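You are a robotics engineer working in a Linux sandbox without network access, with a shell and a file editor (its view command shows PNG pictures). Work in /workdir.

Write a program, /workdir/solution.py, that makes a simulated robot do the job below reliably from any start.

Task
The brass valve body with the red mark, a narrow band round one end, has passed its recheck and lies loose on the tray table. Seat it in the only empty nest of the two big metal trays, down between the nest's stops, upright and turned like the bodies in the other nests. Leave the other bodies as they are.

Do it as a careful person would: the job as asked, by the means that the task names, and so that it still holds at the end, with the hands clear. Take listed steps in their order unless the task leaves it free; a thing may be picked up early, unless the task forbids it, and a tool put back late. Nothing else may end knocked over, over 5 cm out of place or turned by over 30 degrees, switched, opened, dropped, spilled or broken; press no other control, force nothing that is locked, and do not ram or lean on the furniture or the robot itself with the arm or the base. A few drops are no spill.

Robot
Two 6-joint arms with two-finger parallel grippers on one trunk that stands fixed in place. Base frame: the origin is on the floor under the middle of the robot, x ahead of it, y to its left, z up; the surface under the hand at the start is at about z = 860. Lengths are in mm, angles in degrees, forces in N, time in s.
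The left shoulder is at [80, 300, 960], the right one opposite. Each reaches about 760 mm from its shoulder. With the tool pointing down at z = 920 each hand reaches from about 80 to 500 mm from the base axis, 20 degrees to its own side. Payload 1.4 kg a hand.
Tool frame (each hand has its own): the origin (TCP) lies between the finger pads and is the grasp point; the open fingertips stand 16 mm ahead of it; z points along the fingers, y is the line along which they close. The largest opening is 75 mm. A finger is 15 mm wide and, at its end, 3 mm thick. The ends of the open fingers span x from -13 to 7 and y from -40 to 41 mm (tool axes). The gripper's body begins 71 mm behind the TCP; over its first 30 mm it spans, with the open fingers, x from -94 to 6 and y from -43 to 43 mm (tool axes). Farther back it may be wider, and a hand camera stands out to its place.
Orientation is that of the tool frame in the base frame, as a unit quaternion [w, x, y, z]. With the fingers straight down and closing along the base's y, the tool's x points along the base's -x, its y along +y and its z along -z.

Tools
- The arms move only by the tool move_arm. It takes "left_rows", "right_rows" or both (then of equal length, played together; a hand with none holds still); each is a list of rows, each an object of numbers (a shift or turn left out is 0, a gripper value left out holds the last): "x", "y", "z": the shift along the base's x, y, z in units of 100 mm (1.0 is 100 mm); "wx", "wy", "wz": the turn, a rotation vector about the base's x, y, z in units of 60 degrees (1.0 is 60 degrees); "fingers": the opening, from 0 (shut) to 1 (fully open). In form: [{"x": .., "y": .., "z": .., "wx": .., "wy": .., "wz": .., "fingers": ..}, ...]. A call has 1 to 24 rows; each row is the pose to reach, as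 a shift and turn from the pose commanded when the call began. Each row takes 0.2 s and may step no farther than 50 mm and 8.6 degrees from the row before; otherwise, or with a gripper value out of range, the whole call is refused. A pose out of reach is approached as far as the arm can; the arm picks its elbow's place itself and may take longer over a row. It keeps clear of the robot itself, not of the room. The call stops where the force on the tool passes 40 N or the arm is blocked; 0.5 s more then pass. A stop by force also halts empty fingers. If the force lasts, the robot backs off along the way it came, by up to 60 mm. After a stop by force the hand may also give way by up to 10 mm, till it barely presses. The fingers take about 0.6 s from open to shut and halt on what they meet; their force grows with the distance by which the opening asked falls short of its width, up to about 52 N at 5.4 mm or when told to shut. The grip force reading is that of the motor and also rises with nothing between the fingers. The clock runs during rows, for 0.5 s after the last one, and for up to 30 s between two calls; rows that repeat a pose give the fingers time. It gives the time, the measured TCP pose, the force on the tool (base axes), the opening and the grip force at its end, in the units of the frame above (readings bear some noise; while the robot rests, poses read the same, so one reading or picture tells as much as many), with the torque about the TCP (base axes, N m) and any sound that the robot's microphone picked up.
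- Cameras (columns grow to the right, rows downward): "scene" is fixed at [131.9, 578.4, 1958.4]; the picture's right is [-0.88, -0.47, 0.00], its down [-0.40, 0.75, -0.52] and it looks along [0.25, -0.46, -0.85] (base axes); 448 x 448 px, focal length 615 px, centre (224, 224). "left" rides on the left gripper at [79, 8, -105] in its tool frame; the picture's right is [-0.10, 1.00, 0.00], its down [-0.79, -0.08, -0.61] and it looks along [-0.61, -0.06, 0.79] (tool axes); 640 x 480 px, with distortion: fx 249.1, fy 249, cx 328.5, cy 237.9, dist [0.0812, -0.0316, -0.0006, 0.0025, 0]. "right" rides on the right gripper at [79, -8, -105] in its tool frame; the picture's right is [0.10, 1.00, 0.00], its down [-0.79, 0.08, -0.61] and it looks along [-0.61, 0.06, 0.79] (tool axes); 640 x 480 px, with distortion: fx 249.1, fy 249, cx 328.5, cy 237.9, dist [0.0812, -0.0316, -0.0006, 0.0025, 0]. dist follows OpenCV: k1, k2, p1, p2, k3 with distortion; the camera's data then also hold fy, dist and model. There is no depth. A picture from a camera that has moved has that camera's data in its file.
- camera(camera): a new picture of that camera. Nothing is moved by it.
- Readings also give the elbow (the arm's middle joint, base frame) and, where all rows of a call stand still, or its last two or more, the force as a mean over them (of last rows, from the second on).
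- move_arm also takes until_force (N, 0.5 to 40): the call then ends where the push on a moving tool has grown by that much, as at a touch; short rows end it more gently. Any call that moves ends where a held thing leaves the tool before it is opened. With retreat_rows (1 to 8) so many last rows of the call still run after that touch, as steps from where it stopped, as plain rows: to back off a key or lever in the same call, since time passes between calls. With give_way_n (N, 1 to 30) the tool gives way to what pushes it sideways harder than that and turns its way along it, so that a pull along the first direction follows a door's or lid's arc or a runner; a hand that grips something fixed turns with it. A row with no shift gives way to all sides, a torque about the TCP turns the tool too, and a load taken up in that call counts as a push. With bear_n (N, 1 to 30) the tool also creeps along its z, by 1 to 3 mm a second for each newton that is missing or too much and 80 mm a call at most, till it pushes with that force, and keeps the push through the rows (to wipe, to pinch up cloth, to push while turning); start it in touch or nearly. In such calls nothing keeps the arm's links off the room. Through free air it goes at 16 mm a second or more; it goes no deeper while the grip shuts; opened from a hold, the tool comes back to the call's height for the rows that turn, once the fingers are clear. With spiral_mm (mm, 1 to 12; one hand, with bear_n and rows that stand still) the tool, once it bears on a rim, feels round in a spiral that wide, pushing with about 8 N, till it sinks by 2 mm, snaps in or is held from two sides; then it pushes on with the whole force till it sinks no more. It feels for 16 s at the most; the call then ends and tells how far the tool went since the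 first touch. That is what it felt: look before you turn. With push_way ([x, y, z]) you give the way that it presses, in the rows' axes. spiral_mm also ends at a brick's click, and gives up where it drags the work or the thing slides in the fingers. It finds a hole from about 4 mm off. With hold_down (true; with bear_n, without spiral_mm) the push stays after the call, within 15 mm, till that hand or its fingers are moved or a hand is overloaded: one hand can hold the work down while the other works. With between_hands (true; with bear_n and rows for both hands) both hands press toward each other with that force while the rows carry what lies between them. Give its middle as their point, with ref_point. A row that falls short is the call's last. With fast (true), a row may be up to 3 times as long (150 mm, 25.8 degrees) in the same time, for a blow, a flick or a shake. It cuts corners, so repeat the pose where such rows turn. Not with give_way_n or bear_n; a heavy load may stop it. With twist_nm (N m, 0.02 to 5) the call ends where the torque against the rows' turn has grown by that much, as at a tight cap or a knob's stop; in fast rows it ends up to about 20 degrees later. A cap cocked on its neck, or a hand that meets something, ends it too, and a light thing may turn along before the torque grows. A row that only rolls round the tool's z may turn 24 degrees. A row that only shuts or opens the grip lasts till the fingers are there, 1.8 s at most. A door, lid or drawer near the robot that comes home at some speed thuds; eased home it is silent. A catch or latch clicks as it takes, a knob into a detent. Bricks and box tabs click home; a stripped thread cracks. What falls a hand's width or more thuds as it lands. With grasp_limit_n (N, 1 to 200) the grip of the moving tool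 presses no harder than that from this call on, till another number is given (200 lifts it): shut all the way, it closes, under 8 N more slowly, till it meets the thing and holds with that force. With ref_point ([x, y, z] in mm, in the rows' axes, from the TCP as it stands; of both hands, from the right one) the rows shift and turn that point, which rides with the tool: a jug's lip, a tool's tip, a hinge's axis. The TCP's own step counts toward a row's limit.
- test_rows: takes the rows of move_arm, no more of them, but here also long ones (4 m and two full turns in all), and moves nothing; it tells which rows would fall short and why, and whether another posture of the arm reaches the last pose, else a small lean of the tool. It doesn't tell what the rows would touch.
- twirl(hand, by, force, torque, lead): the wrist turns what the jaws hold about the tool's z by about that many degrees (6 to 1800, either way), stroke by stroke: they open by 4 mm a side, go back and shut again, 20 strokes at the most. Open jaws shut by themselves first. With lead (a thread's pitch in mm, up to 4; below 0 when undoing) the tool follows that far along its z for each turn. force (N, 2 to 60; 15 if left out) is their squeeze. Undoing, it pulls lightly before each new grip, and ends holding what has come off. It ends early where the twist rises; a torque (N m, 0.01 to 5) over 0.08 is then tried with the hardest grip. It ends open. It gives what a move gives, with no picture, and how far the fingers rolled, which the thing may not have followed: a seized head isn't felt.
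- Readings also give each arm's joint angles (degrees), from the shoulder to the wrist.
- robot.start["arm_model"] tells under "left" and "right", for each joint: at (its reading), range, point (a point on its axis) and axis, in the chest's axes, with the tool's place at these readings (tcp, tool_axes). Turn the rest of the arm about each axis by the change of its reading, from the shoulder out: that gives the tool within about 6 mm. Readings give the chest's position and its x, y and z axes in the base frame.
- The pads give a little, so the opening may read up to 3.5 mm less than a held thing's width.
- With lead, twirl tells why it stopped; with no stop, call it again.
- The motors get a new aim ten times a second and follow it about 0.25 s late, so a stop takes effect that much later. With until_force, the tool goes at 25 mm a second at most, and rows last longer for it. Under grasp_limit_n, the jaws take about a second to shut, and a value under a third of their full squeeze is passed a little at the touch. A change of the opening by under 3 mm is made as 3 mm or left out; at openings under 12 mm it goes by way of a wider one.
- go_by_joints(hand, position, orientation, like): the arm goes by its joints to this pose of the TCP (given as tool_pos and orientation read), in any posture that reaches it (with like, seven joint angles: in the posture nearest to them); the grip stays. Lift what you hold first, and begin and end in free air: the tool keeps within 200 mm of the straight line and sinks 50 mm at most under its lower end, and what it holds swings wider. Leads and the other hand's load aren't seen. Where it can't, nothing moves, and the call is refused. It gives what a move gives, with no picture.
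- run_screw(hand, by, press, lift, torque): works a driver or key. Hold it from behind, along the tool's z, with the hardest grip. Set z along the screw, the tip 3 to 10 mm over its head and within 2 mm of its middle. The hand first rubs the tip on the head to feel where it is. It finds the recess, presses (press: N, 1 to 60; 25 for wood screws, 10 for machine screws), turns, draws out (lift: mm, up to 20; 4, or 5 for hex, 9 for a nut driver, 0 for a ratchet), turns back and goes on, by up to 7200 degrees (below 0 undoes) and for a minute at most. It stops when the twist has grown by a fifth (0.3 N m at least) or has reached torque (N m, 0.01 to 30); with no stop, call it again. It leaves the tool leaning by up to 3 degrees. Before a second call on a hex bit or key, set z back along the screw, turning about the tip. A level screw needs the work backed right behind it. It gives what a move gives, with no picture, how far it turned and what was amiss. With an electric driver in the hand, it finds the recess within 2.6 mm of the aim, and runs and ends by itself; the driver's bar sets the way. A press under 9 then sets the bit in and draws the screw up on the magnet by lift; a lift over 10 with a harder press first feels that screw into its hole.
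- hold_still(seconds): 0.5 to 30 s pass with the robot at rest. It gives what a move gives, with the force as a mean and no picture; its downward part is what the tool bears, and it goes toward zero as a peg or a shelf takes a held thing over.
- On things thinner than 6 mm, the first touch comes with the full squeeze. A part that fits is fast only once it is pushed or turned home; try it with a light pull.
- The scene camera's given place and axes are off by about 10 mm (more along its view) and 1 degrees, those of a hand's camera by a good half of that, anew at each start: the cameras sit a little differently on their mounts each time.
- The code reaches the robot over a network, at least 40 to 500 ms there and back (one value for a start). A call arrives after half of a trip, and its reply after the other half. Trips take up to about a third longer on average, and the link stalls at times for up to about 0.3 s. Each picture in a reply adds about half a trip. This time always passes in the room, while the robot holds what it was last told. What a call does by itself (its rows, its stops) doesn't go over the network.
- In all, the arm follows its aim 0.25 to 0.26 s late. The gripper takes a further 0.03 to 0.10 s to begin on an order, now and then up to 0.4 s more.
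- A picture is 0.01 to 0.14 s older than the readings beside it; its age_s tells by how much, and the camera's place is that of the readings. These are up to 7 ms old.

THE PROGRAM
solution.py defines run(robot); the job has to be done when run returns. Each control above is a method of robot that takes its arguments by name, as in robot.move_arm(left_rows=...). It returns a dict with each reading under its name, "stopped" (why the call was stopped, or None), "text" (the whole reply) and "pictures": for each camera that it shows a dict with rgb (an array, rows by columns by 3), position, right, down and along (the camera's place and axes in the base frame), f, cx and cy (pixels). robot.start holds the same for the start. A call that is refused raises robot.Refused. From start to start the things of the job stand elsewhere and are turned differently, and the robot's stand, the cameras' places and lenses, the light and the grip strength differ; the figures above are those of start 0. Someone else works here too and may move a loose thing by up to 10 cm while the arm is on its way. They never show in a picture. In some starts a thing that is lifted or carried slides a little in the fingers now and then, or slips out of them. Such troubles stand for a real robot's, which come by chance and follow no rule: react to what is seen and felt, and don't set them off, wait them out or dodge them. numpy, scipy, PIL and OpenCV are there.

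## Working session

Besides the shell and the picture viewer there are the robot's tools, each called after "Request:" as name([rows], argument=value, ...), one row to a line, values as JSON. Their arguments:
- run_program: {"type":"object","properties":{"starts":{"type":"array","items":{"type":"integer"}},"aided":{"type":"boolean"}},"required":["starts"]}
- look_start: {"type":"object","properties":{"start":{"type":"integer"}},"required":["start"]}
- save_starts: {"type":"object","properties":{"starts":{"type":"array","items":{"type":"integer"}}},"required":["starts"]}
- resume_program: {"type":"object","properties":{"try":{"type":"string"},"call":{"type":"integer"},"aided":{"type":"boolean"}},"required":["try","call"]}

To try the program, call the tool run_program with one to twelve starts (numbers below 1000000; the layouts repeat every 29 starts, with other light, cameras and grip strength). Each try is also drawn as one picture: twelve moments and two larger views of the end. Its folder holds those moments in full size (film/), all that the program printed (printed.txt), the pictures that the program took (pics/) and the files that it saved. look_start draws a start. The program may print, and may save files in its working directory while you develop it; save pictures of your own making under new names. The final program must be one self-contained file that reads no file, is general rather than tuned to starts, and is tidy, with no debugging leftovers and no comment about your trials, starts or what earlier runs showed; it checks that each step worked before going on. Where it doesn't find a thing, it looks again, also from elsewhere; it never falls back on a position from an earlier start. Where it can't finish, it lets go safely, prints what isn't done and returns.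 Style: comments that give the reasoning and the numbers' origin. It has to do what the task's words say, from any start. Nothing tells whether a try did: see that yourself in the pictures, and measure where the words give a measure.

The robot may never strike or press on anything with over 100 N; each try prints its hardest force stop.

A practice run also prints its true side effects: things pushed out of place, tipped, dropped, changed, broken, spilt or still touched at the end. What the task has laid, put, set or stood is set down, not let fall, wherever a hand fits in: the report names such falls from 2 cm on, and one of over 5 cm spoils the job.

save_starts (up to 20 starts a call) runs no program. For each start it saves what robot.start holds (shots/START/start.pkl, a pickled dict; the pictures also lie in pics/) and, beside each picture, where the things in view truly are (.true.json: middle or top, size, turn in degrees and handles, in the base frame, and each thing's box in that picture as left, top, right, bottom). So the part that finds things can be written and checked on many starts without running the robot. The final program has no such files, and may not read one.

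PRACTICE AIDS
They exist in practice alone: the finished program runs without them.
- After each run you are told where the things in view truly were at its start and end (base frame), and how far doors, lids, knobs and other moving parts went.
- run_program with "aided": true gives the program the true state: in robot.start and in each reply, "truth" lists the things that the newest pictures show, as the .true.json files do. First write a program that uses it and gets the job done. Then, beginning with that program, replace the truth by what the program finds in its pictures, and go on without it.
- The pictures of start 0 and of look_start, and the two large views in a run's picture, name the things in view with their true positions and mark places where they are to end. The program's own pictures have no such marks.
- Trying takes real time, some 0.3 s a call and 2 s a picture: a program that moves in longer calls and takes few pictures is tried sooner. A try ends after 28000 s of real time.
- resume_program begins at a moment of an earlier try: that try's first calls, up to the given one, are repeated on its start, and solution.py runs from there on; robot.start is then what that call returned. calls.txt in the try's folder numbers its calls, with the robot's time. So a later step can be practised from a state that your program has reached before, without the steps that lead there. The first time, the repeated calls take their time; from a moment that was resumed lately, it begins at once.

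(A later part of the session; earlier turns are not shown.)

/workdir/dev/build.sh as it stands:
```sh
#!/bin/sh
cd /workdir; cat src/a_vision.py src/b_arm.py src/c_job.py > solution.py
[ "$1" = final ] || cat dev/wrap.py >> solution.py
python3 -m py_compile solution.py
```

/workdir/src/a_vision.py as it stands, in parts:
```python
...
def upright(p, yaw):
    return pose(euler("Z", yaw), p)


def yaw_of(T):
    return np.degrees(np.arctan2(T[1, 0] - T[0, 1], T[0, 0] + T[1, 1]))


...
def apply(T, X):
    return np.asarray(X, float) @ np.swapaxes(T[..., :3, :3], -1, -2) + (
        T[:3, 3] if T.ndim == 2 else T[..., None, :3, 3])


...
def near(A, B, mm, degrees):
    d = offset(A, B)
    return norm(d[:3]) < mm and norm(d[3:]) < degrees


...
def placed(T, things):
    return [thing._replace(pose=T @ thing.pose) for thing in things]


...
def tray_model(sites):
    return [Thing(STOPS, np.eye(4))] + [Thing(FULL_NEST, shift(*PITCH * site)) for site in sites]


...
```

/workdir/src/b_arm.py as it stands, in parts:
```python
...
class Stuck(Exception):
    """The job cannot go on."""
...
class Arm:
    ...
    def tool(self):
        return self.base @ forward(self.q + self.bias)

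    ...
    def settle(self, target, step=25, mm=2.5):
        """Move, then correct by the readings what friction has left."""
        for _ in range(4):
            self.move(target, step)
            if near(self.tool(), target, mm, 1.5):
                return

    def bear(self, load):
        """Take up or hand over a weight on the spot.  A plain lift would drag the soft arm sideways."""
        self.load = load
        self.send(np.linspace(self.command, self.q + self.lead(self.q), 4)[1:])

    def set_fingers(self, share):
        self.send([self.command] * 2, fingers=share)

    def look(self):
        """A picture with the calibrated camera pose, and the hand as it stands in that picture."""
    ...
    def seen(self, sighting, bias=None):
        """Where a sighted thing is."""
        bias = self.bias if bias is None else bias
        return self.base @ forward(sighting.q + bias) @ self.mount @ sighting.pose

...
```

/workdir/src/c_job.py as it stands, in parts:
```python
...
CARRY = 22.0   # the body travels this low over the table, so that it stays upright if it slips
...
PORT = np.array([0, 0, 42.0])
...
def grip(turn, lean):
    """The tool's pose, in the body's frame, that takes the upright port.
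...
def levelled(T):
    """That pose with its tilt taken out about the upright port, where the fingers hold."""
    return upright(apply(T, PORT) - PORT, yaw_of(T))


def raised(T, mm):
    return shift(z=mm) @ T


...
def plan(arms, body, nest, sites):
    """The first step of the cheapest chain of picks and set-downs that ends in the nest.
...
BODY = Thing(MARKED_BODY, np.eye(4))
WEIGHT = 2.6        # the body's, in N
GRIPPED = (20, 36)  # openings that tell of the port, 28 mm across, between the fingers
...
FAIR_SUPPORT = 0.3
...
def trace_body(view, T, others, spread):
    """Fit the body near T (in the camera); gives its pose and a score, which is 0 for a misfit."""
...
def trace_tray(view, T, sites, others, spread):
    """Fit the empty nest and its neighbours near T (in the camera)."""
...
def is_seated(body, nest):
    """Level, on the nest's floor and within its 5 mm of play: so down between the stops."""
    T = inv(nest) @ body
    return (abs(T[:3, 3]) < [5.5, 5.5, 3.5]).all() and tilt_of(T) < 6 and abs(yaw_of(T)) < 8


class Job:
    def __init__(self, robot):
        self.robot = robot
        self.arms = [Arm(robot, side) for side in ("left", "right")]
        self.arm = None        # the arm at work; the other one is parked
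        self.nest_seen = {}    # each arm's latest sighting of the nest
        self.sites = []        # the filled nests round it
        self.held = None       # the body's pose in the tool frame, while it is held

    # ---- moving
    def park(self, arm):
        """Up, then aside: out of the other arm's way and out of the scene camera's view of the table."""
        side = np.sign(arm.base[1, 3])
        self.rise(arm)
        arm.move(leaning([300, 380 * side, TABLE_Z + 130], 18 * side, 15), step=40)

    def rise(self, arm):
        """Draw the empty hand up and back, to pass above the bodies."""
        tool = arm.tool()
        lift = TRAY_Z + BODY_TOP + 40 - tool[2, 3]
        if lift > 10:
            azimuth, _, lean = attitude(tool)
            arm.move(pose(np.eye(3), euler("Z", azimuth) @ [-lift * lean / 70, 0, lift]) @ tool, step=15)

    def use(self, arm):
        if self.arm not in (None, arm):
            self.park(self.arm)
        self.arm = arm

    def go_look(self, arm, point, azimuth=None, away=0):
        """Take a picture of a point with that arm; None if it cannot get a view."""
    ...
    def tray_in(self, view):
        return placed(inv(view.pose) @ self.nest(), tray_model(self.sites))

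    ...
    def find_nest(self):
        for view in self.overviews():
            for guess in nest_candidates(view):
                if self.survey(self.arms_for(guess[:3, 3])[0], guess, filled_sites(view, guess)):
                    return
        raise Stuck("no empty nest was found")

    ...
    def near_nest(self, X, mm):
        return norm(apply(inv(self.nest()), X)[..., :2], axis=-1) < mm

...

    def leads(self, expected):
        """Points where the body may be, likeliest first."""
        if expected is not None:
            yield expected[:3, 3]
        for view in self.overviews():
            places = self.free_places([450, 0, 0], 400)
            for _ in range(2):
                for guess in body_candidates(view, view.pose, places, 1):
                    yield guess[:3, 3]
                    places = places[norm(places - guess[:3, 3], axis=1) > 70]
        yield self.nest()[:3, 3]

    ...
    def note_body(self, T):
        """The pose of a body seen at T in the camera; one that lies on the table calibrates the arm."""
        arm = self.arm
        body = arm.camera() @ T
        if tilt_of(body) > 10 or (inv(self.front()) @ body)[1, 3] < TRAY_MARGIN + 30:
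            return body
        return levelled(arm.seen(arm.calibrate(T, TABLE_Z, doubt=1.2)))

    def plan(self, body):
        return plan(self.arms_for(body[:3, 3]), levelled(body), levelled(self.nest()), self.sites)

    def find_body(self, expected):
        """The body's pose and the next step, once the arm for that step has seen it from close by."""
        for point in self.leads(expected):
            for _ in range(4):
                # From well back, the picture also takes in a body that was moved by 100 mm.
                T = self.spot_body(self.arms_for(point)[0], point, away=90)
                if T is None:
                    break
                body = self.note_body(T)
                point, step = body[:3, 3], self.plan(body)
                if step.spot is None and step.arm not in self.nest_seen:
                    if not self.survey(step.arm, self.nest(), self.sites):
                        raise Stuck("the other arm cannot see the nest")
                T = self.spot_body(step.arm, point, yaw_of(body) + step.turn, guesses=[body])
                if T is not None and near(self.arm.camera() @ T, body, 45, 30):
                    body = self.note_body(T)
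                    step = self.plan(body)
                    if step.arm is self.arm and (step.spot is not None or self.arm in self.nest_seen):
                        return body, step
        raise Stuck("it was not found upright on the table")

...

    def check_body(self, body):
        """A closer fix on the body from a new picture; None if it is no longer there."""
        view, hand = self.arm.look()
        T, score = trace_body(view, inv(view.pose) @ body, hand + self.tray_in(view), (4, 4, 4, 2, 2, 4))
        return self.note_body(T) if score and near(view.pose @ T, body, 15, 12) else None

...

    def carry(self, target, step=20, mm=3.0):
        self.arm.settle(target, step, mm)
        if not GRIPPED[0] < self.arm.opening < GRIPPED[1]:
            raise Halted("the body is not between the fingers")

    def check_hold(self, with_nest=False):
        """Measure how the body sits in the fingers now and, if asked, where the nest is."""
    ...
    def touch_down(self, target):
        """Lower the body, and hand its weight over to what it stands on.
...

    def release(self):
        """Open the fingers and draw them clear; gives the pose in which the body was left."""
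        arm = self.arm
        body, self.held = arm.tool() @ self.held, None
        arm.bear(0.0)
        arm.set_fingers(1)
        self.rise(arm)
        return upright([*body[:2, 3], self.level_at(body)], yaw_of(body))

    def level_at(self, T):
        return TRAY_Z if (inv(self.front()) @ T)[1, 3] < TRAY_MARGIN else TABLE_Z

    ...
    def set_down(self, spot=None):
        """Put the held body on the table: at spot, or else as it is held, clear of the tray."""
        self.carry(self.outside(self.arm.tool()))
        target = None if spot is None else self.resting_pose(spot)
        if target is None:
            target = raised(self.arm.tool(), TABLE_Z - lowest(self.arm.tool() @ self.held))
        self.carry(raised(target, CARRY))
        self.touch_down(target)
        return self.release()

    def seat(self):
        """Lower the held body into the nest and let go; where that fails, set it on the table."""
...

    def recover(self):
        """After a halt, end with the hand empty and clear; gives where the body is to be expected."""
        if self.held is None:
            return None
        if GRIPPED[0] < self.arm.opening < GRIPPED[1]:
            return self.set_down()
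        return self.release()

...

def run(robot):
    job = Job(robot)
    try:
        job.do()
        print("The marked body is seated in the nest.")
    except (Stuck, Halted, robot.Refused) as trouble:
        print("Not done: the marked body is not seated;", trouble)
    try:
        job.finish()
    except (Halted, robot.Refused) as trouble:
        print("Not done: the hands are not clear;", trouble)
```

Request:
run_program(starts=[22,28,11,8,12,14], aided=true)

```text
start 22: the program ran to its end; ended at 75 s after 29 calls; force stops 0; side effects: none; picture: runs/013_start22/film.png
truly, at the start (base frame, mm): red-marked valve body middle [514.0, -180.0, 885.0], turned 36.0 degrees; empty tray nest top [658.0, 108.0, 880.0], turned 135.0 degrees; brass valve body middle [643.0, 192.0, 905.0], turned 137.0 degrees; brass valve body middle [707.0, 254.0, 905.0], turned 134.0 degrees; brass valve body middle [724.0, 174.0, 905.0], turned 136.0 degrees; brass valve body middle [770.0, 318.0, 905.0], turned 134.0 degrees; brass valve body middle [787.0, 237.0, 905.0], turned 136.0 degrees; brass valve body middle [742.0, 93.0, 905.0], turned 136.0 degrees; brass valve body middle [805.0, 156.0, 905.0], turned 135.0 degrees; brass valve body middle [833.0, 381.0, 905.0], turned 134.0 degrees; brass valve body middle [850.0, 300.0, 905.0], turned 137.0 degrees
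truly, at the end (base frame, mm): red-marked valve body middle [571.0, -225.0, 885.0], turned 57.0 degrees; empty tray nest top [658.0, 108.0, 880.0], turned 135.0 degrees; brass valve body middle [643.0, 192.0, 905.0], turned 137.0 degrees; brass valve body middle [707.0, 254.0, 905.0], turned 134.0 degrees
Starting over: the body is not between the fingers
Not done: the marked body is not seated; stopped in row 1 (right hand): the held thing left the tool; the commanded pose is now the measured one
picks 1 pics 10 []

start 28: the program ran to its end; ended at 131 s after 74 calls; force stops 0; side effects: none; picture: runs/013_start28/film.png
truly, at the start (base frame, mm): red-marked valve body middle [619.0, -147.0, 885.0], turned -35.0 degrees; empty tray nest top [658.0, 178.0, 880.0], turned 135.0 degrees; brass valve body middle [643.0, 263.0, 905.0], turned 137.0 degrees; brass valve body middle [724.0, 245.0, 905.0], turned 136.0 degrees; brass valve body middle [742.0, 163.0, 905.0], turned 136.0 degrees; brass valve body middle [787.0, 308.0, 905.0], turned 136.0 degrees; brass valve body middle [805.0, 227.0, 905.0], turned 135.0 degrees; brass valve body middle [759.0, 83.0, 905.0], turned 136.0 degrees
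truly, at the end (base frame, mm): red-marked valve body middle [661.0, 183.0, 905.0], turned 135.0 degrees; empty tray nest top [658.0, 178.0, 880.0], turned 135.0 degrees; brass valve body middle [643.0, 263.0, 905.0], turned 137.0 degrees; brass valve body middle [707.0, 325.0, 905.0], turned 134.0 degrees
The marked body is seated in the nest.
picks 2 pics 18 ['SEATED True [-0.3 -1.   0.1  0.3  0.5  0.1]']

start 11: the program ran to its end; ended at 147 s after 63 calls; force stops 0; side effects: none; picture: runs/013_start11/film.png
truly, at the start (base frame, mm): red-marked valve body middle [341.0, -95.0, 885.0], turned -116.0 degrees; empty tray nest top [641.0, -39.0, 880.0], turned 90.0 degrees; brass valve body middle [646.0, -318.0, 905.0], turned 92.0 degrees; brass valve body middle [646.0, -178.0, 905.0], turned 91.0 degrees; brass valve body middle [690.0, -249.0, 905.0], turned 89.0 degrees; brass valve body middle [646.0, -501.0, 905.0], turned 90.0 degrees; brass valve body middle [690.0, -431.0, 905.0], turned 91.0 degrees; brass valve body middle [735.0, -319.0, 905.0], turned 88.0 degrees; brass valve body middle [690.0, -109.0, 905.0], turned 91.0 degrees; brass valve body middle [735.0, -180.0, 905.0], turned 89.0 degrees; brass valve body middle [780.0, -250.0, 905.0], turned 88.0 degrees; brass valve body middle [735.0, -501.0, 905.0], turned 92.0 degrees; brass valve body middle [690.0, 31.0, 905.0], turned 92.0 degrees; brass valve body middle [690.0, -572.0, 905.0], turned 89.0 degrees; brass valve body middle [780.0, -432.0, 905.0], turned 91.0 degrees; brass valve body middle [646.0, -642.0, 905.0], turned 88.0 degrees
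truly, at the end (base frame, mm): red-marked valve body middle [648.0, -42.0, 905.0], turned 90.0 degrees; empty tray nest top [641.0, -39.0, 880.0], turned 90.0 degrees; brass valve body middle [646.0, -318.0, 905.0], turned 92.0 degrees; brass valve body middle [646.0, -501.0, 905.0], turned 90.0 degrees; brass valve body middle [690.0, -431.0, 905.0], turned 91.0 degrees; brass valve body middle [646.0, -178.0, 905.0], turned 91.0 degrees; brass valve body middle [690.0, -249.0, 905.0], turned 89.0 degrees; brass valve body middle [690.0, -572.0, 905.0], turned 89.0 degrees; brass valve body middle [735.0, -319.0, 905.0], turned 88.0 degrees
Starting over: stopped in row 8 (right hand): the held thing left the tool; the commanded pose is now the measured one
The marked body is seated in the nest.
picks 2 pics 20 ['SEATED True [-2.4 -2.4  0.5  0.3 -0.  -0.1]']

start 8: the program ran to its end; ended at 120 s after 57 calls; force stops 0; side effects: none; picture: runs/013_start8/film.png
truly, at the start (base frame, mm): red-marked valve body middle [368.0, -132.0, 885.0], turned -155.0 degrees; empty tray nest top [641.0, -39.0, 880.0], turned 90.0 degrees; brass valve body middle [646.0, -318.0, 905.0], turned 92.0 degrees; brass valve body middle [646.0, -178.0, 905.0], turned 91.0 degrees; brass valve body middle [690.0, -249.0, 905.0], turned 89.0 degrees; brass valve body middle [646.0, -501.0, 905.0], turned 90.0 degrees; brass valve body middle [690.0, -431.0, 905.0], turned 91.0 degrees; brass valve body middle [735.0, -319.0, 905.0], turned 88.0 degrees; brass valve body middle [690.0, -109.0, 905.0], turned 91.0 degrees; brass valve body middle [735.0, -180.0, 905.0], turned 89.0 degrees; brass valve body middle [780.0, -250.0, 905.0], turned 88.0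 degrees; brass valve body middle [735.0, -501.0, 905.0], turned 92.0 degrees; brass valve body middle [690.0, -572.0, 905.0], turned 89.0 degrees; brass valve body middle [690.0, 31.0, 905.0], turned 92.0 degrees; brass valve body middle [780.0, -432.0, 905.0], turned 91.0 degrees; brass valve body middle [646.0, -642.0, 905.0], turned 88.0 degrees
truly, at the end (base frame, mm): red-marked valve body middle [643.0, -41.0, 905.0], turned 91.0 degrees; empty tray nest top [641.0, -39.0, 880.0], turned 90.0 degrees; brass valve body middle [646.0, -318.0, 905.0], turned 92.0 degrees; brass valve body middle [646.0, -501.0, 905.0], turned 90.0 degrees; brass valve body middle [690.0, -431.0, 905.0], turned 91.0 degrees; brass valve body middle [646.0, -178.0, 905.0], turned 91.0 degrees; brass valve body middle [690.0, -249.0, 905.0], turned 89.0 degrees
Starting over: stopped in row 12 (right hand): the held thing left the tool; the commanded pose is now the measured one
The marked body is seated in the nest.
picks 2 pics 18 ['SEATED True [-1.5  0.6 -0.5 -0.1  0.1  0.7]']

start 12: the program ran to its end; ended at 120 s after 62 calls; force stops 0; side effects: none; picture: runs/013_start12/film.png
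truly, at the start (base frame, mm): red-marked valve body middle [385.0, 60.0, 885.0], turned -41.0 degrees; empty tray nest top [641.0, 11.0, 880.0], turned 90.0 degrees; brass valve body middle [646.0, -268.0, 905.0], turned 92.0 degrees; brass valve body middle [646.0, -451.0, 905.0], turned 90.0 degrees; brass valve body middle [690.0, -381.0, 905.0], turned 91.0 degrees; brass valve body middle [646.0, -128.0, 905.0], turned 91.0 degrees; brass valve body middle [690.0, -199.0, 905.0], turned 89.0 degrees; brass valve body middle [735.0, -269.0, 905.0], turned 88.0 degrees; brass valve body middle [690.0, -522.0, 905.0], turned 89.0 degrees; brass valve body middle [690.0, 81.0, 905.0], turned 92.0 degrees; brass valve body middle [735.0, -451.0, 905.0], turned 92.0 degrees; brass valve body middle [735.0, -130.0, 905.0], turned 89.0 degrees; brass valve body middle [646.0, -592.0, 905.0], turned 88.0 degrees; brass valve body middle [690.0, -59.0, 905.0], turned 91.0 degrees; brass valve body middle [780.0, -382.0, 905.0], turned 91.0 degrees; brass valve body middle [780.0, -200.0, 905.0], turned 88.0 degrees
truly, at the end (base frame, mm): red-marked valve body middle [644.0, 12.0, 905.0], turned 90.0 degrees; empty tray nest top [641.0, 11.0, 880.0], turned 90.0 degrees; brass valve body middle [646.0, -451.0, 905.0], turned 90.0 degrees; brass valve body middle [646.0, -268.0, 905.0], turned 92.0 degrees; brass valve body middle [690.0, -381.0, 905.0], turned 91.0 degrees; brass valve body middle [646.0, -592.0, 905.0], turned 88.0 degrees; brass valve body middle [690.0, -522.0, 905.0], turned 89.0 degrees; brass valve body middle [646.0, -128.0, 905.0], turned 91.0 degrees; brass valve body middle [690.0, -199.0, 905.0], turned 89.0 degrees; brass valve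 body middle [735.0, -451.0, 905.0], turned 92.0 degrees
The marked body is seated in the nest.
picks 2 pics 18 ['SEATED True [ 0.4  0.5  0.5  0.4 -0.2  0.4]']

start 14: the program ran to its end; ended at 158 s after 87 calls; force stops 0; side effects: none; picture: runs/013_start14/film.png
truly, at the start (base frame, mm): red-marked valve body middle [399.0, 70.0, 885.0], turned -60.0 degrees; empty tray nest top [641.0, 61.0, 880.0], turned 90.0 degrees; brass valve body middle [646.0, -218.0, 905.0], turned 92.0 degrees; brass valve body middle [646.0, -401.0, 905.0], turned 90.0 degrees; brass valve body middle [690.0, -331.0, 905.0], turned 91.0 degrees; brass valve body middle [690.0, -149.0, 905.0], turned 89.0 degrees; brass valve body middle [646.0, -78.0, 905.0], turned 91.0 degrees; brass valve body middle [690.0, -472.0, 905.0], turned 89.0 degrees; brass valve body middle [690.0, 131.0, 905.0], turned 92.0 degrees; brass valve body middle [646.0, -542.0, 905.0], turned 88.0 degrees; brass valve body middle [735.0, -219.0, 905.0], turned 88.0 degrees; brass valve body middle [735.0, -401.0, 905.0], turned 92.0 degrees; brass valve body middle [780.0, -332.0, 905.0], turned 91.0 degrees; brass valve body middle [735.0, -80.0, 905.0], turned 89.0 degrees; brass valve body middle [780.0, -150.0, 905.0], turned 88.0 degrees; brass valve body middle [735.0, -541.0, 905.0], turned 90.0 degrees
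truly, at the end (base frame, mm): red-marked valve body middle [645.0, 62.0, 905.0], turned 90.0 degrees; empty tray nest top [641.0, 61.0, 880.0], turned 90.0 degrees; brass valve body middle [646.0, -401.0, 905.0], turned 90.0 degrees; brass valve body middle [646.0, -218.0, 905.0], turned 92.0 degrees; brass valve body middle [646.0, -542.0, 905.0], turned 88.0 degrees; brass valve body middle [690.0, -331.0, 905.0], turned 91.0 degrees; brass valve body middle [690.0, -472.0, 905.0], turned 89.0 degrees; brass valve body middle [735.0, -401.0, 905.0], turned 92.0 degrees
Starting over: stopped in row 8 (left hand): the held thing left the tool; the commanded pose is now the measured one
The marked body is seated in the nest.
picks 3 pics 23 ['SEATED True [ 0.6 -0.2  0.4  0.4 -0.2  0.7]']
```

```bash
cd /workdir; cut -c1-220 runs/013_start22/trace.txt | grep -v "score 0.0" | tail -n +14; for s in 11 8 14; do echo == $s; grep -B12 -A8 STOPPED runs/013_start$s/trace.txt | cut -c1-200| grep -v "score 0.0"; done
```

```text
  move l [300. 380. 990.] [18. 15.] err [ 1.  -0.3  1.2] 0.5 q [18. -8. 95. 76. -1.  1.] drift [ 0.1 -0.  -0.2  0.2  0.1  0. ] w 74.9 F [2.1, 0.3, 1.5] 
#pic 13 call 9 scene ([514.0, -180.0, 885.0], 36.0, 0)
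  move r [ 403.4 -212.2  970. ] [14.3 30. ] err [-1.3 -1.  -1.3] 0.3 q [14.  0. 95. 55. -0. -0.] drift [ 0.  -0.1 -0.2  0.   0.1 -0. ] w 74.9 F [-5.1, -2.8, -1.8] 
#pic 15 call 11 right ([514.0, -180.0, 885.0], 36.0, 0)
  body 16 score 1.49 sup 0.69 band None moved [ 4.8 -4.6 -8.8  1.4  2.2 12.8] at [ 506.3 -167.2  851.2] 36.8
  body 17 score 1.49 sup 0.69 band None moved [28.3 -4.9 -8.6  1.7  2.2  0.9] at [ 505.8 -167.4  851.4] 36.9
  calib [ 0.  -0.3 -0.3 -1.2  0.5 -0.3] mount [-6.  -6.4  2.8  0.6 -0.1 -0.1] seen [ 516.3 -167.5  860. ] 36.8 tilt 0.7
PLAN body [ 516.8 -167.5  860. ] 37 right turn 270 lean 56 nest
  move r [527.7  14.3 989.9] [33.9 50. ] err [0.1 1.1 1.3] 0.3 q [34. 31. 61. 39. -0.  0.] drift [-0.  -0.1 -0.1  0.1 -0.  -0.1] w 74.9 F [-3.3, -1.9, -0.6] 
#pic 21 call 13 right ([514.0, -180.0, 885.0], 36.0, 0)
  tray 22 sup 0.65 steel 0.89 moved [ -2.4 -19.4   4.1  -0.3  -0.4   2.5] sites 13
  tray 23 sup 0.65 steel 0.9 moved [-37.4 -19.4   4.1  -0.3  -0.4   2.5] sites 13
  tray 24 sup 0.65 steel 0.89 moved [ 32.6 -19.4   4.1  -0.3  -0.4   2.5] sites 13
  tray 25 sup 0.65 steel 0.89 moved [ -2.4 -49.4   4.1  -0.3  -0.4   2.5] sites 13
  tray 26 sup 0.65 steel 0.89 moved [-2.4 10.5  4.1 -0.3 -0.4  2.5] sites 13
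  calib [-0.   0.8 -1.5 -0.7  0.5 -0.7] mount [-5.7 -6.6  2.7  0.6 -0.2  0. ] seen [661.9 105.2 880.2] 135.7 tilt 0.1
  move r [ 501.1 -155.1  970. ] [-38.2  30. ] err [-0.5  0.1  0.4] 0.3 q [23. 34. 50. 82. 25. 58.] drift [-0.  -0.  -0.2  0.1  0.   0.1] w 74.9 F [-2.7, -1.0, -1.6] 
#pic 28 call 15 right ([570.0, -227.0, 885.0], 52.0, 0)
  body 30 score 1.66 sup 0.84 band 0.9 moved [-1.9 -6.8 -1.   0.   0.8  3.4] at [ 570.6 -223.4  859. ] 51.4
  body 33 score 0.97 sup 0.43 band None moved [ -0.7 -12.   -5.7  -3.5   1.1 -14. ] at [ 580.  -225.9  854.3] 154.0
  move r [ 411.2 -198.2  970. ] [16.2 30. ] err [2.  1.5 1.7] 0.3 q [16.  2. 94. 56. -0.  1.] drift [-0.1 -0.1  0.1  0.1  0.  -0.1] w 74.9 F [2.4, 1.7, 1.3] 
#pic 35 call 17 right ([570.0, -227.0, 885.0], 52.0, 0)
  body 36 score 1.65 sup 0.82 band 0.67 moved [-3.1 -6.7 -1.1  0.2  0.2  5. ] at [ 574.7 -219.2  858.9] 53.0
  body 38 score 1.18 sup 0.51 band None moved [ -2.8 -15.5  -0.5   3.9   9.   22.6] at [ 582.  -217.8  859.5] -37.3
  body 39 score 1.7 sup 0.83 band 0.67 moved [ 19.6 -17.3  -1.8   0.4   0.5  -6.4] at [ 576.6 -219.2  858.2] 53.6
  calib [-0.   1.1 -1.9 -0.7  1.  -0.3] mount [-5.8 -6.5  2.8  0.6 -0.1 -0. ] seen [ 578.9 -222.   859.5] 53.0 tilt 0.6
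PLAN body [ 579.2 -221.7  859.5] 53 right turn 280 lean 35 (array([536.2, -50.3, 860.6]), 83)
  move r [ 561.4 -212.6  969.5] [-27.  30.] err [-2.1  1.  -1. ] 0.6 q [13. 41. 40. 78. 18. 36.] drift [-0.2 -0.1 -0.1  0.  -0.   0. ] w 74.9 F [-7.2, -0.9, -2.3] 
#pic 41 call 19 right ([570.0, -227.0, 885.0], 52.0, 0)
  body 42 score 1.66 sup 0.77 band 0.98 moved [-7.1  3.6  0.5 -0.4  0.5 -1. ] at [ 572.1 -225.2  860. ] 52.1
  body 43 score 1.66 sup 0.77 band 0.99 moved [-7.9  1.4 -0.  -0.5  0.4 16.1] at [ 572.1 -225.2  860. ] 52.1
  calib [-0.   1.  -1.8 -0.7  0.7 -0.5] mount [-5.8 -6.5  2.8  0.6 -0.1 -0. ] seen [ 571.4 -224.   860. ] 52.4 tilt 0.5
PLAN body [ 571.4 -223.6  860. ] 52 right turn 320 lean 25 (array([507.8, -78.3, 860.8]), 72)
  move r [ 571.4 -223.6  935.2] [12.4 25. ] err [-0.9 -1.5 -0.5] 0.1 q [ 8. 43. 43. 71. -3. -3.] drift [-0.1  0.1 -0.5  0.2  0.1  0.1] w 74.9 F [-11.1, -1.1, -3.2] 
#pic 48 call 21 right ([570.0, -227.0, 885.0], 52.0, 0)
  body 49 score 1.58 sup 0.73 band None moved [ 1.6 -0.1 -0.2  0.2  0.1  0.8] at [ 572.5 -222.4  859.8] 53.2
  calib [-0.   0.8 -1.6 -0.8  0.7 -0.5] mount [-5.8 -6.5  2.8  0.6 -0.1 -0. ] seen [ 572.3 -222.5  860. ] 53.2 tilt 0.2
  move r [ 572.4 -222.5  905.2] [13.2 25. ] err [ 0.6 -0.3 -0.2] 0.2 q [ 8. 44. 49. 64. -3. -4.] drift [-0.1  0.  -0.4  0.2  0.   0. ] w 74.9 F [1.0, 0.8, 1.9] 
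#pic 51 call 23 right ([570.0, -227.0, 885.0], 52.0, 0)
  body 52 score 1.65 sup 0.74 band None moved [1.9 1.  0.5 0.2 0.  0.1] at [ 572.7 -220.4  860.4] 53.4
  calib [-0.   0.8 -1.5 -1.   0.8 -0.4] mount [-5.8 -6.5  2.8  0.6 -0.1 -0. ] seen [ 572.9 -220.6  860.2] 53.2 tilt 0.1
  fingers 0 26.2 59.1 [ 573.8 -222.4  904.2]
  bear 2.6 [ 574.5 -221.9  906.4] [13.3  0.2 25.3]
  move r [ 574.5 -221.9  928.4] [13.3 25.3] err [ 0.8 -0.5 -0.2] 0.2 q [ 8. 44. 43. 69. -3. -4.] drift [-0.1 -0.  -0.3  0.3  0.   0. ] w 19.6 F [-0.1, 0.4, -2.3] 
STOPPED stopped in row 1 (right hand): the held thing left the tool; the commanded pose is now the measured one
  move r [ 559.6 -225.7  970.6] [13.3 25.2] err [-0.4 -0.2 -0.2] 0.1 q [ 8. 41. 39. 77. -3. -4.] drift [-0.1  0.1 -0.5  0.4  0.  -0. ] w 0.0 F [0.1, 0.4, -2.5] 
  move r [ 300. -380.  990.] [-18.  15.] err [ 1.2 -0.2  1.8] 0.5 q [-18.  -9.  97.  79.  -1.   0.] drift [-0.1  0.2 -0.4  0.4 -0.1 -0.1] w 0.0 F [3.9, 0.1, 1.9] 
== 11
  body 42 score 1.59 sup 0.67 band 0.98 moved [ 2.2 -0.4  0.3 -0.3 -0.2  0.1] at [ 394.6 -168.3  860.2] -149.1
  calib [-0.   0.7 -0.5  0.7  1.7 -1.8] mount [-2.4 -2.6 -0.9 -0.2  0.2  0.3] seen [ 394.8 -168.3  860. ] -149.1 tilt 0.4
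  move r [ 395.8 -172.7  901.7] [100.9  56. ] err [ 0.9 -0.6  1.4] 0.5 q [   2.   26.   85.   80.  -57. -103.] drift [ 0.1  0.   0.1 -0.3 -0.3  0. ] w 74.9 F [-0.3, 1.3, 2.0] 
#pic 44 call 21 right ([390.0, -153.0, 885.0], -149.0, 0)
  body 45 score 1.53 sup 0.66 band 0.95 moved [-0.2 -0.2 -0.1 -0.2 -0.2 -0.1] at [ 395.1 -168.2  860. ] -149.3
  calib [-0.   0.6 -0.5  0.6  1.6 -1.8] mount [-2.4 -2.6 -0.9 -0.2  0.2  0.3] seen [ 395. -168.  860.] -149.3 tilt 0.3
  fingers 0 28.1 57.2 [ 396.4 -172.6  900.1]
  bear 2.6 [ 396.  -170.8  900.5] [101.   -0.2  56.2]
  move r [ 396.  -170.8  922.5] [101.   56.2] err [ 0.6 -0.5 -1.2] 0.2 q [   3.   25.   82.   84.  -57. -103.] drift [ 0.1 -0.1  0.1 -0.3 -0.3  0. ] w 28.1 F [-0.9, -0.3, -4.2] 
#pic 47 call 25 right ([391.0, -152.0, 906.0], -153.0, 1)
  body 48 score 1.69 sup 0.8 band 0.88 moved [ 0.6  1.2  1.7 -1.  -0.2 -3. ] at [ 395.4 -167.4  881. ] -152.0
  HOLD [ 1.1  2.8 40.7] [-106.8   -0.8   55. ] in nest 
STOPPED stopped in row 8 (right hand): the held thing left the tool; the commanded pose is now the measured one
  bear 0.0 [ 425.7 -139.4  937.6] [79.3 -2.3 59.5]
  fingers 1 74.9 0.0 [ 425.7 -139.3  937.5]
  move r [ 420.5 -167.   970.6] [79.3 59.5] err [-1.3  1.2 -1.2] 0.4 q [  3.   8.  96.  52. -58. -64.] drift [ 0.  -0.1 -0.  -0.3 -0.2  0.1] w 74.9 F [-0.6, 1.2, -2.8] 
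  move r [ 327.2 -180.   970. ] [24.1 30. ] err [-1.   1.4  0.7] 0.3 q [ 24. -14. 107.  56.  -2.   2.] drift [-0.1 -0.1 -0.  -0.4 -0.2 -0. ] w 74.9 F [-5.0, -2.7, -2.7] 
#pic 51 call 31 right ([411.0, -141.0, 885.0], -171.0, 0)
  body 52 score 1.69 sup 0.85 band None moved [-15.   -6.   -0.7  -0.2  -0.6   9.1] at [ 417.6 -154.   859.3] -170.9
  body 53 score 1.68 sup 0.85 band None moved [ 8.4 -8.  -0.8 -0.3 -0.5 -2.8] at [ 417.6 -153.9  859.2] -170.8
== 8
  calib [-0.   0.7 -1.3 -4.9 -1.3 -0.8] mount [ -2.3  -5.6 -10.2   0.8   0.2  -0.5] seen [ 400.7 -136.5  860.6] -154.1 tilt 0.6
  move r [ 401.1 -136.7  905.8] [ 5.9 25. ] err [1.  1.  0.4] 0.1 q [27. 12. 95. 54. 10. 20.] drift [ 0.  -0.2  0.  -0.1 -0.  -0. ] w 75.0 F [-0.9, -0.2, 0.8] 
#pic 31 call 18 right ([368.0, -132.0, 885.0], -155.0, 0)
  body 32 score 1.59 sup 0.69 band 1.0 moved [-0.4  1.1 -0.2 -0.2 -0.3 -0.2] at [ 401.9 -137.5  860.4] -154.3
  calib [-0.   0.7 -1.3 -4.9 -1.2 -0.7] mount [ -2.3  -5.6 -10.2   0.8   0.2  -0.5] seen [ 402.1 -137.6  860.3] -154.4 tilt 0.4
  fingers 0 28.2 59.0 [ 402.4 -136.1  906.2]
  bear 2.6 [ 402.2 -135.4  906.4] [ 6.1 -0.1 25.2]
  move r [ 402.2 -135.4  928.4] [ 6.1 25.2] err [-1.5 -1.6 -0.1] 0.2 q [27. 11. 92. 59. 10. 20.] drift [ 0.  -0.  -0.1 -0.1 -0.  -0. ] w 28.2 F [-1.1, 0.1, -6.2] 
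#pic 34 call 22 right ([366.0, -132.0, 907.0], -155.0, 0)
  body 35 score 1.68 sup 0.78 band 1.0 moved [ 0.1 -0.7 -0.1 -0.5 -0.5  0.4] at [ 399.9 -137.   882.1] -154.1
  HOLD [ 0.3  0.2 46.2] [160.   -0.1  25.7] in nest 
  move r [ 400.3 -137.3  928.2] [ 5.9 25. ] err [ 0.2 -1.   1.2] 0.4 q [27. 11. 92. 60. 10. 20.] drift [ 0.  -0.  -0.  -0.1 -0.  -0. ] w 28.2 F [-4.0, -2.9, -5.1] 
STOPPED stopped in row 12 (right hand): the held thing left the tool; the commanded pose is now the measured one
  bear 0.0 [ 419.7 -270.1  933.4] [-47.6   0.4  26.3]
  fingers 1 75.0 0.0 [ 419.8 -270.1  933.4]
  move r [ 410.3 -259.8  970.6] [-47.4  26.3] err [-0.8  0.4 -1.3] 0.5 q [11.  9. 85. 78. 23. 56.] drift [ 0.1 -0.1 -0.  -0.2  0.2  0. ] w 75.0 F [-0.5, -1.7, -3.1] 
  move r [ 311.1 -279.5  970. ] [ 4.7 30. ] err [2.2 0.4 1.9] 0.6 q [  5. -24. 115.  64.   2.   1.] drift [-0.1 -0.1  0.1 -0.1 -0.  -0.1] w 75.0 F [3.1, 2.1, 1.7] 
#pic 39 call 29 right ([385.0, -223.0, 885.0], 166.0, 0)
  body 40 score 1.62 sup 0.82 band None moved [ 0.8 -9.5 -0.8  0.  -0.9 -1.8] at [ 411.9 -231.   859.2] 166.2
  body 41 score 1.02 sup 0.37 band None moved [ 9.3 -8.9 -4.4  0.8  3.8 -4.3] at [ 424.8 -228.8  855.6] -172.3
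== 14
  calib [ 0.   0.9 -1.7 -1.2  0.2  0.8] mount [-2.7 -3.6 -7.7  0.6 -0.   0.1] seen [422.7  69.  860.3] -59.8 tilt 0.2
  move l [422.7  68.9 905.5] [-59.8  25. ] err [ 0.2 -1.1  0.9] 0.4 q [-31.  24.  79.  57.  12.  26.] drift [-0.  -0.2  0.4 -0.5 -0.2 -0.1] w 75.0 F [0.0, 2.1, 2.5] 
#pic 33 call 19 left ([399.0, 70.0, 885.0], -60.0, 0)
  body 34 score 1.57 sup 0.67 band None moved [ 0.4 -0.3 -0.1  0.   0.4 -0. ] at [422.7  68.4 860.1] -59.8
  calib [ 0.   0.8 -1.6 -1.3  0.2  0.8] mount [-2.6 -3.6 -7.7  0.6 -0.1  0.1] seen [422.4  68.4 860.1] -59.8 tilt 0.3
  fingers 0 26.2 57.0 [423.2  67.5 905.6]
  bear 2.6 [423.5  67.4 906.1] [-59.7   0.2  25.1]
  move l [423.5  67.4 928.1] [-59.7  25.1] err [-0.3  0.8 -0.6] 0.1 q [-31.  23.  76.  61.  12.  26.] drift [-0.  -0.2  0.2 -0.4 -0.2 -0.1] w 26.2 F [-0.4, 0.0, -4.6] 
#pic 36 call 23 left ([398.0, 70.0, 906.0], -61.0, 0)
  body 37 score 1.61 sup 0.73 band None moved [-0.3 -0.3  0.8 -0.7  0.3 -0.6] at [422.4  68.4 881.7] -60.1
  HOLD [ 0.8 -0.2 45.9] [ 0.5  0.6 25.2] in nest 
  move l [422.8  67.7 927.6] [-59.6  25.1] err [0.4 0.4 0. ] 0.1 q [-31.  23.  76.  60.  11.  26.] drift [-0.  -0.2  0.2 -0.4 -0.2 -0.1] w 26.2 F [0.9, 0.1, -3.8] 
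STOPPED stopped in row 8 (left hand): the held thing left the tool; the commanded pose is now the measured one
  bear 0.0 [454.8  87.4 937.1] [-30.4   0.4  27.2]
  fingers 1 75.0 0.0 [455.1  87.4 935.5]
  move l [443.3  94.3 970.6] [-30.4  27.3] err [-0.1  1.  -2. ] 0.3 q [-28.  19.  73.  62.   0.   1.] drift [-0.1  0.  -0.3  0.1 -0.2 -0.1] w 75.0 F [-0.2, -0.1, -2.9] 
  move l [359.  139.6 970. ] [-28.2  30. ] err [ 2.8 -1.7  3.1] 0.5 q [-28.  -4.  99.  56.  -1.  -1.] drift [-0.  -0.1  0.1 -0.  -0.  -0. ] w 75.0 F [3.8, -0.3, 1.8] 
#pic 41 call 30 left ([415.0, 74.0, 885.0], -46.0, 0)
  body 43 score 1.5 sup 0.64 band None moved [-5.4 -2.3 -0.5 -0.5 -0.1 13.7] at [441.2  76.1 859.5] -46.3
  body 44 score 1.47 sup 0.66 band None moved [16.2 -7.1  0.6 -0.2  0.2 -9.9] at [439.8  77.4 860.6] -45.9
```

```bash
cd /workdir; python3 - <<'E'
p='src/c_job.py'; s=open(p).read()
s=s.replace('''        self.held = None       # the body's pose in the tool frame, while it is held
''','''        self.body = None       # where the body was last seen or left
        self.held = None       # its pose in the tool frame, while it is held
''')
s=s.replace('''    def leads(self, expected):
        """Points where the body may be, likeliest first."""
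        if expected is not None:
            yield expected[:3, 3]
''','''    def leads(self):
        """Points where the body may be, likeliest first."""
        if self.body is not None:
            yield self.body[:3, 3]
''')
s=s.replace('''    def find_body(self, expected):
        """The body's pose and the next step, once the arm for that step has seen it from close by."""
        for point in self.leads(expected):''','''    def find_body(self):
        """Find the body; gives the next step, once the arm for that step has seen it from close by."""
        for point in self.leads():''')
s=s.replace('''                    body = self.note_body(T)
                    step = self.plan(body)
                    if step.arm is self.arm and (step.spot is not None or self.arm in self.nest_seen):
                        return body, step
''','''                    self.body = self.note_body(T)
                    step = self.plan(self.body)
                    if step.arm is self.arm and (step.spot is not None or self.arm in self.nest_seen):
                        return step
''')
a=s.index("    def check_body"); b=s.index("    def carry")
s=s[:a]+'''    def check_body(self):
        """Get a closer fix on the body from a new picture; false if it is no longer there."""
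        view, hand = self.arm.look()
        T, score = trace_body(view, inv(view.pose) @ self.body, hand + self.tray_in(view), (4, 4, 4, 2, 2, 4))
        if not score or not near(view.pose @ T, self.body, 15, 12):
            return False
        self.body = self.note_body(T)
        return True

    def pick(self, step):
        """Take the body by its port and lift it; false if it was not where it had been seen."""
        arm, hold = self.arm, grip(step.turn, step.lean)
        for height in (30, 0, 0, 0):
            arm.settle(raised(levelled(self.body) @ hold, height), step=15 if height else 8)
            if not self.check_body():
                return False
            if near(arm.tool(), levelled(self.body) @ hold, 3, 3):
                break
        # Closing draws the port to the middle between the fingers.
        self.held = inv(arm.tool()) @ self.body
        self.held[1, 3] -= apply(self.held, PORT)[1]
        arm.set_fingers(0)
        arm.bear(WEIGHT)
        self.carry(raised(arm.tool(), CARRY), step=8)
        self.check_hold()
        return True

'''+s[b:]
a=s.index("    def release"); b=s.index("    def level_at")
s=s[:a]+'''    def release(self):
        """Open the fingers and draw them clear."""
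        arm = self.arm
        body = arm.tool() @ self.held
        self.body = upright([*body[:2, 3], self.level_at(body)], yaw_of(body))
        arm.bear(0.0)
        arm.set_fingers(1)
        self.held = None
        self.rise(arm)

'''+s[b:]
s=s.replace('''        self.touch_down(target)
        return self.release()

    def seat''','''        self.touch_down(target)
        self.release()

    def seat''')
a=s.index("    def recover"); b=s.index("def run(")
s=s[:a]+'''    def empty_hand(self):
        """After a halt: set down what is still held, or open fingers that have lost it."""
        if self.held is not None and self.grips():
            self.set_down()
        elif self.held is not None:
            self.release()

    def sits_in_nest(self):
        """Whether the body was left at the nest, and a new picture shows it seated."""
        if self.body is None or not self.near_nest(self.body[:3, 3], 30):
            return False
        view, hand = self.go_look(self.arm, self.nest()[:3, 3])
        nest, body = inv(view.pose) @ self.nest(), inv(view.pose) @ self.body
        tray = trace_tray(view, nest, self.sites, hand + placed(body, [BODY]), (6, 6, 4, 1.5, 1.5, 2))
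        T, score = trace_body(view, tray.pose, hand + placed(tray.pose, tray_model(self.sites)), (4, 4, 4, 3, 3, 5))
        return tray.support > FAIR_SUPPORT and score > 0 and is_seated(T, tray.pose)

    def do(self):
        for arm in self.arms:
            self.park(arm)
        self.find_nest()
        for _ in range(15):
            try:
                self.empty_hand()
                if self.sits_in_nest():
                    return
                step = self.find_body()
                if self.pick(step):
                    self.seat() if step.spot is None else self.set_down(step.spot)
            except Halted as halt:
                print("Starting over:", halt)
        raise Stuck("it would not go into the nest")

    def finish(self):
        """Leave the hands empty and clear."""
        self.empty_hand()
        self.use(None)


'''+s[b:]
s=s.replace('''    def carry(self, target, step=20, mm=3.0):
        self.arm.settle(target, step, mm)
        if not GRIPPED[0] < self.arm.opening < GRIPPED[1]:
''','''    def grips(self):
        return GRIPPED[0] < self.arm.opening < GRIPPED[1]

    def carry(self, target, step=20, mm=3.0):
        self.arm.settle(target, step, mm)
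        if not self.grips():
''')
open(p,'w').write(s)
E
dev/build.sh; grep -h -B0 "fingers 0\|HOLD" runs/01[13]*/trace.txt | grep -A1 "fingers 0" | cut -c1-70 | paste - - - | cut -c1-130
```

```text
  fingers 0 27.9 52.3 [439.8  56.1 905.2]	--	--
  fingers 0 28.2 52.4 [430.3 -56.4 900.6]	--	--
  fingers 0 28.2 52.9 [457.1 -47.2 901.9]	--	--
  fingers 0 28.3 58.4 [ 501.  -175.9  901.2]	--	  fingers 0 28.1 53.9 [445.4  11.8 900.5]
--	--	  fingers 0 28.1 57.2 [ 396.4 -172.6  900.1]
--	--	  fingers 0 26.4 56.7 [ 414.2 -161.6  901.5]
--	--	  fingers 0 26.2 58.0 [491.   98.4 905. ]
--	--	  fingers 0 28.2 58.6 [448.9  91.  902.7]
--	--	  fingers 0 26.2 57.0 [423.2  67.5 905.6]
--	--	  fingers 0 26.2 56.8 [436.8  76.5 904.1]
--	--	  fingers 0 28.4 56.9 [490.4 130.8 903. ]
--	--	  fingers 0 26.2 59.1 [ 573.8 -222.4  904.2]
--	  fingers 0 26.2 56.5 [ 636.  -129.5  904.1]	--
--	  fingers 0 26.2 57.1 [495.5 -32.1 905. ]	--
--	  fingers 0 28.2 59.0 [ 402.4 -136.1  906.2]	--
--	  fingers 0 26.4 59.0 [ 410.2 -238.1  900.2]	--
```

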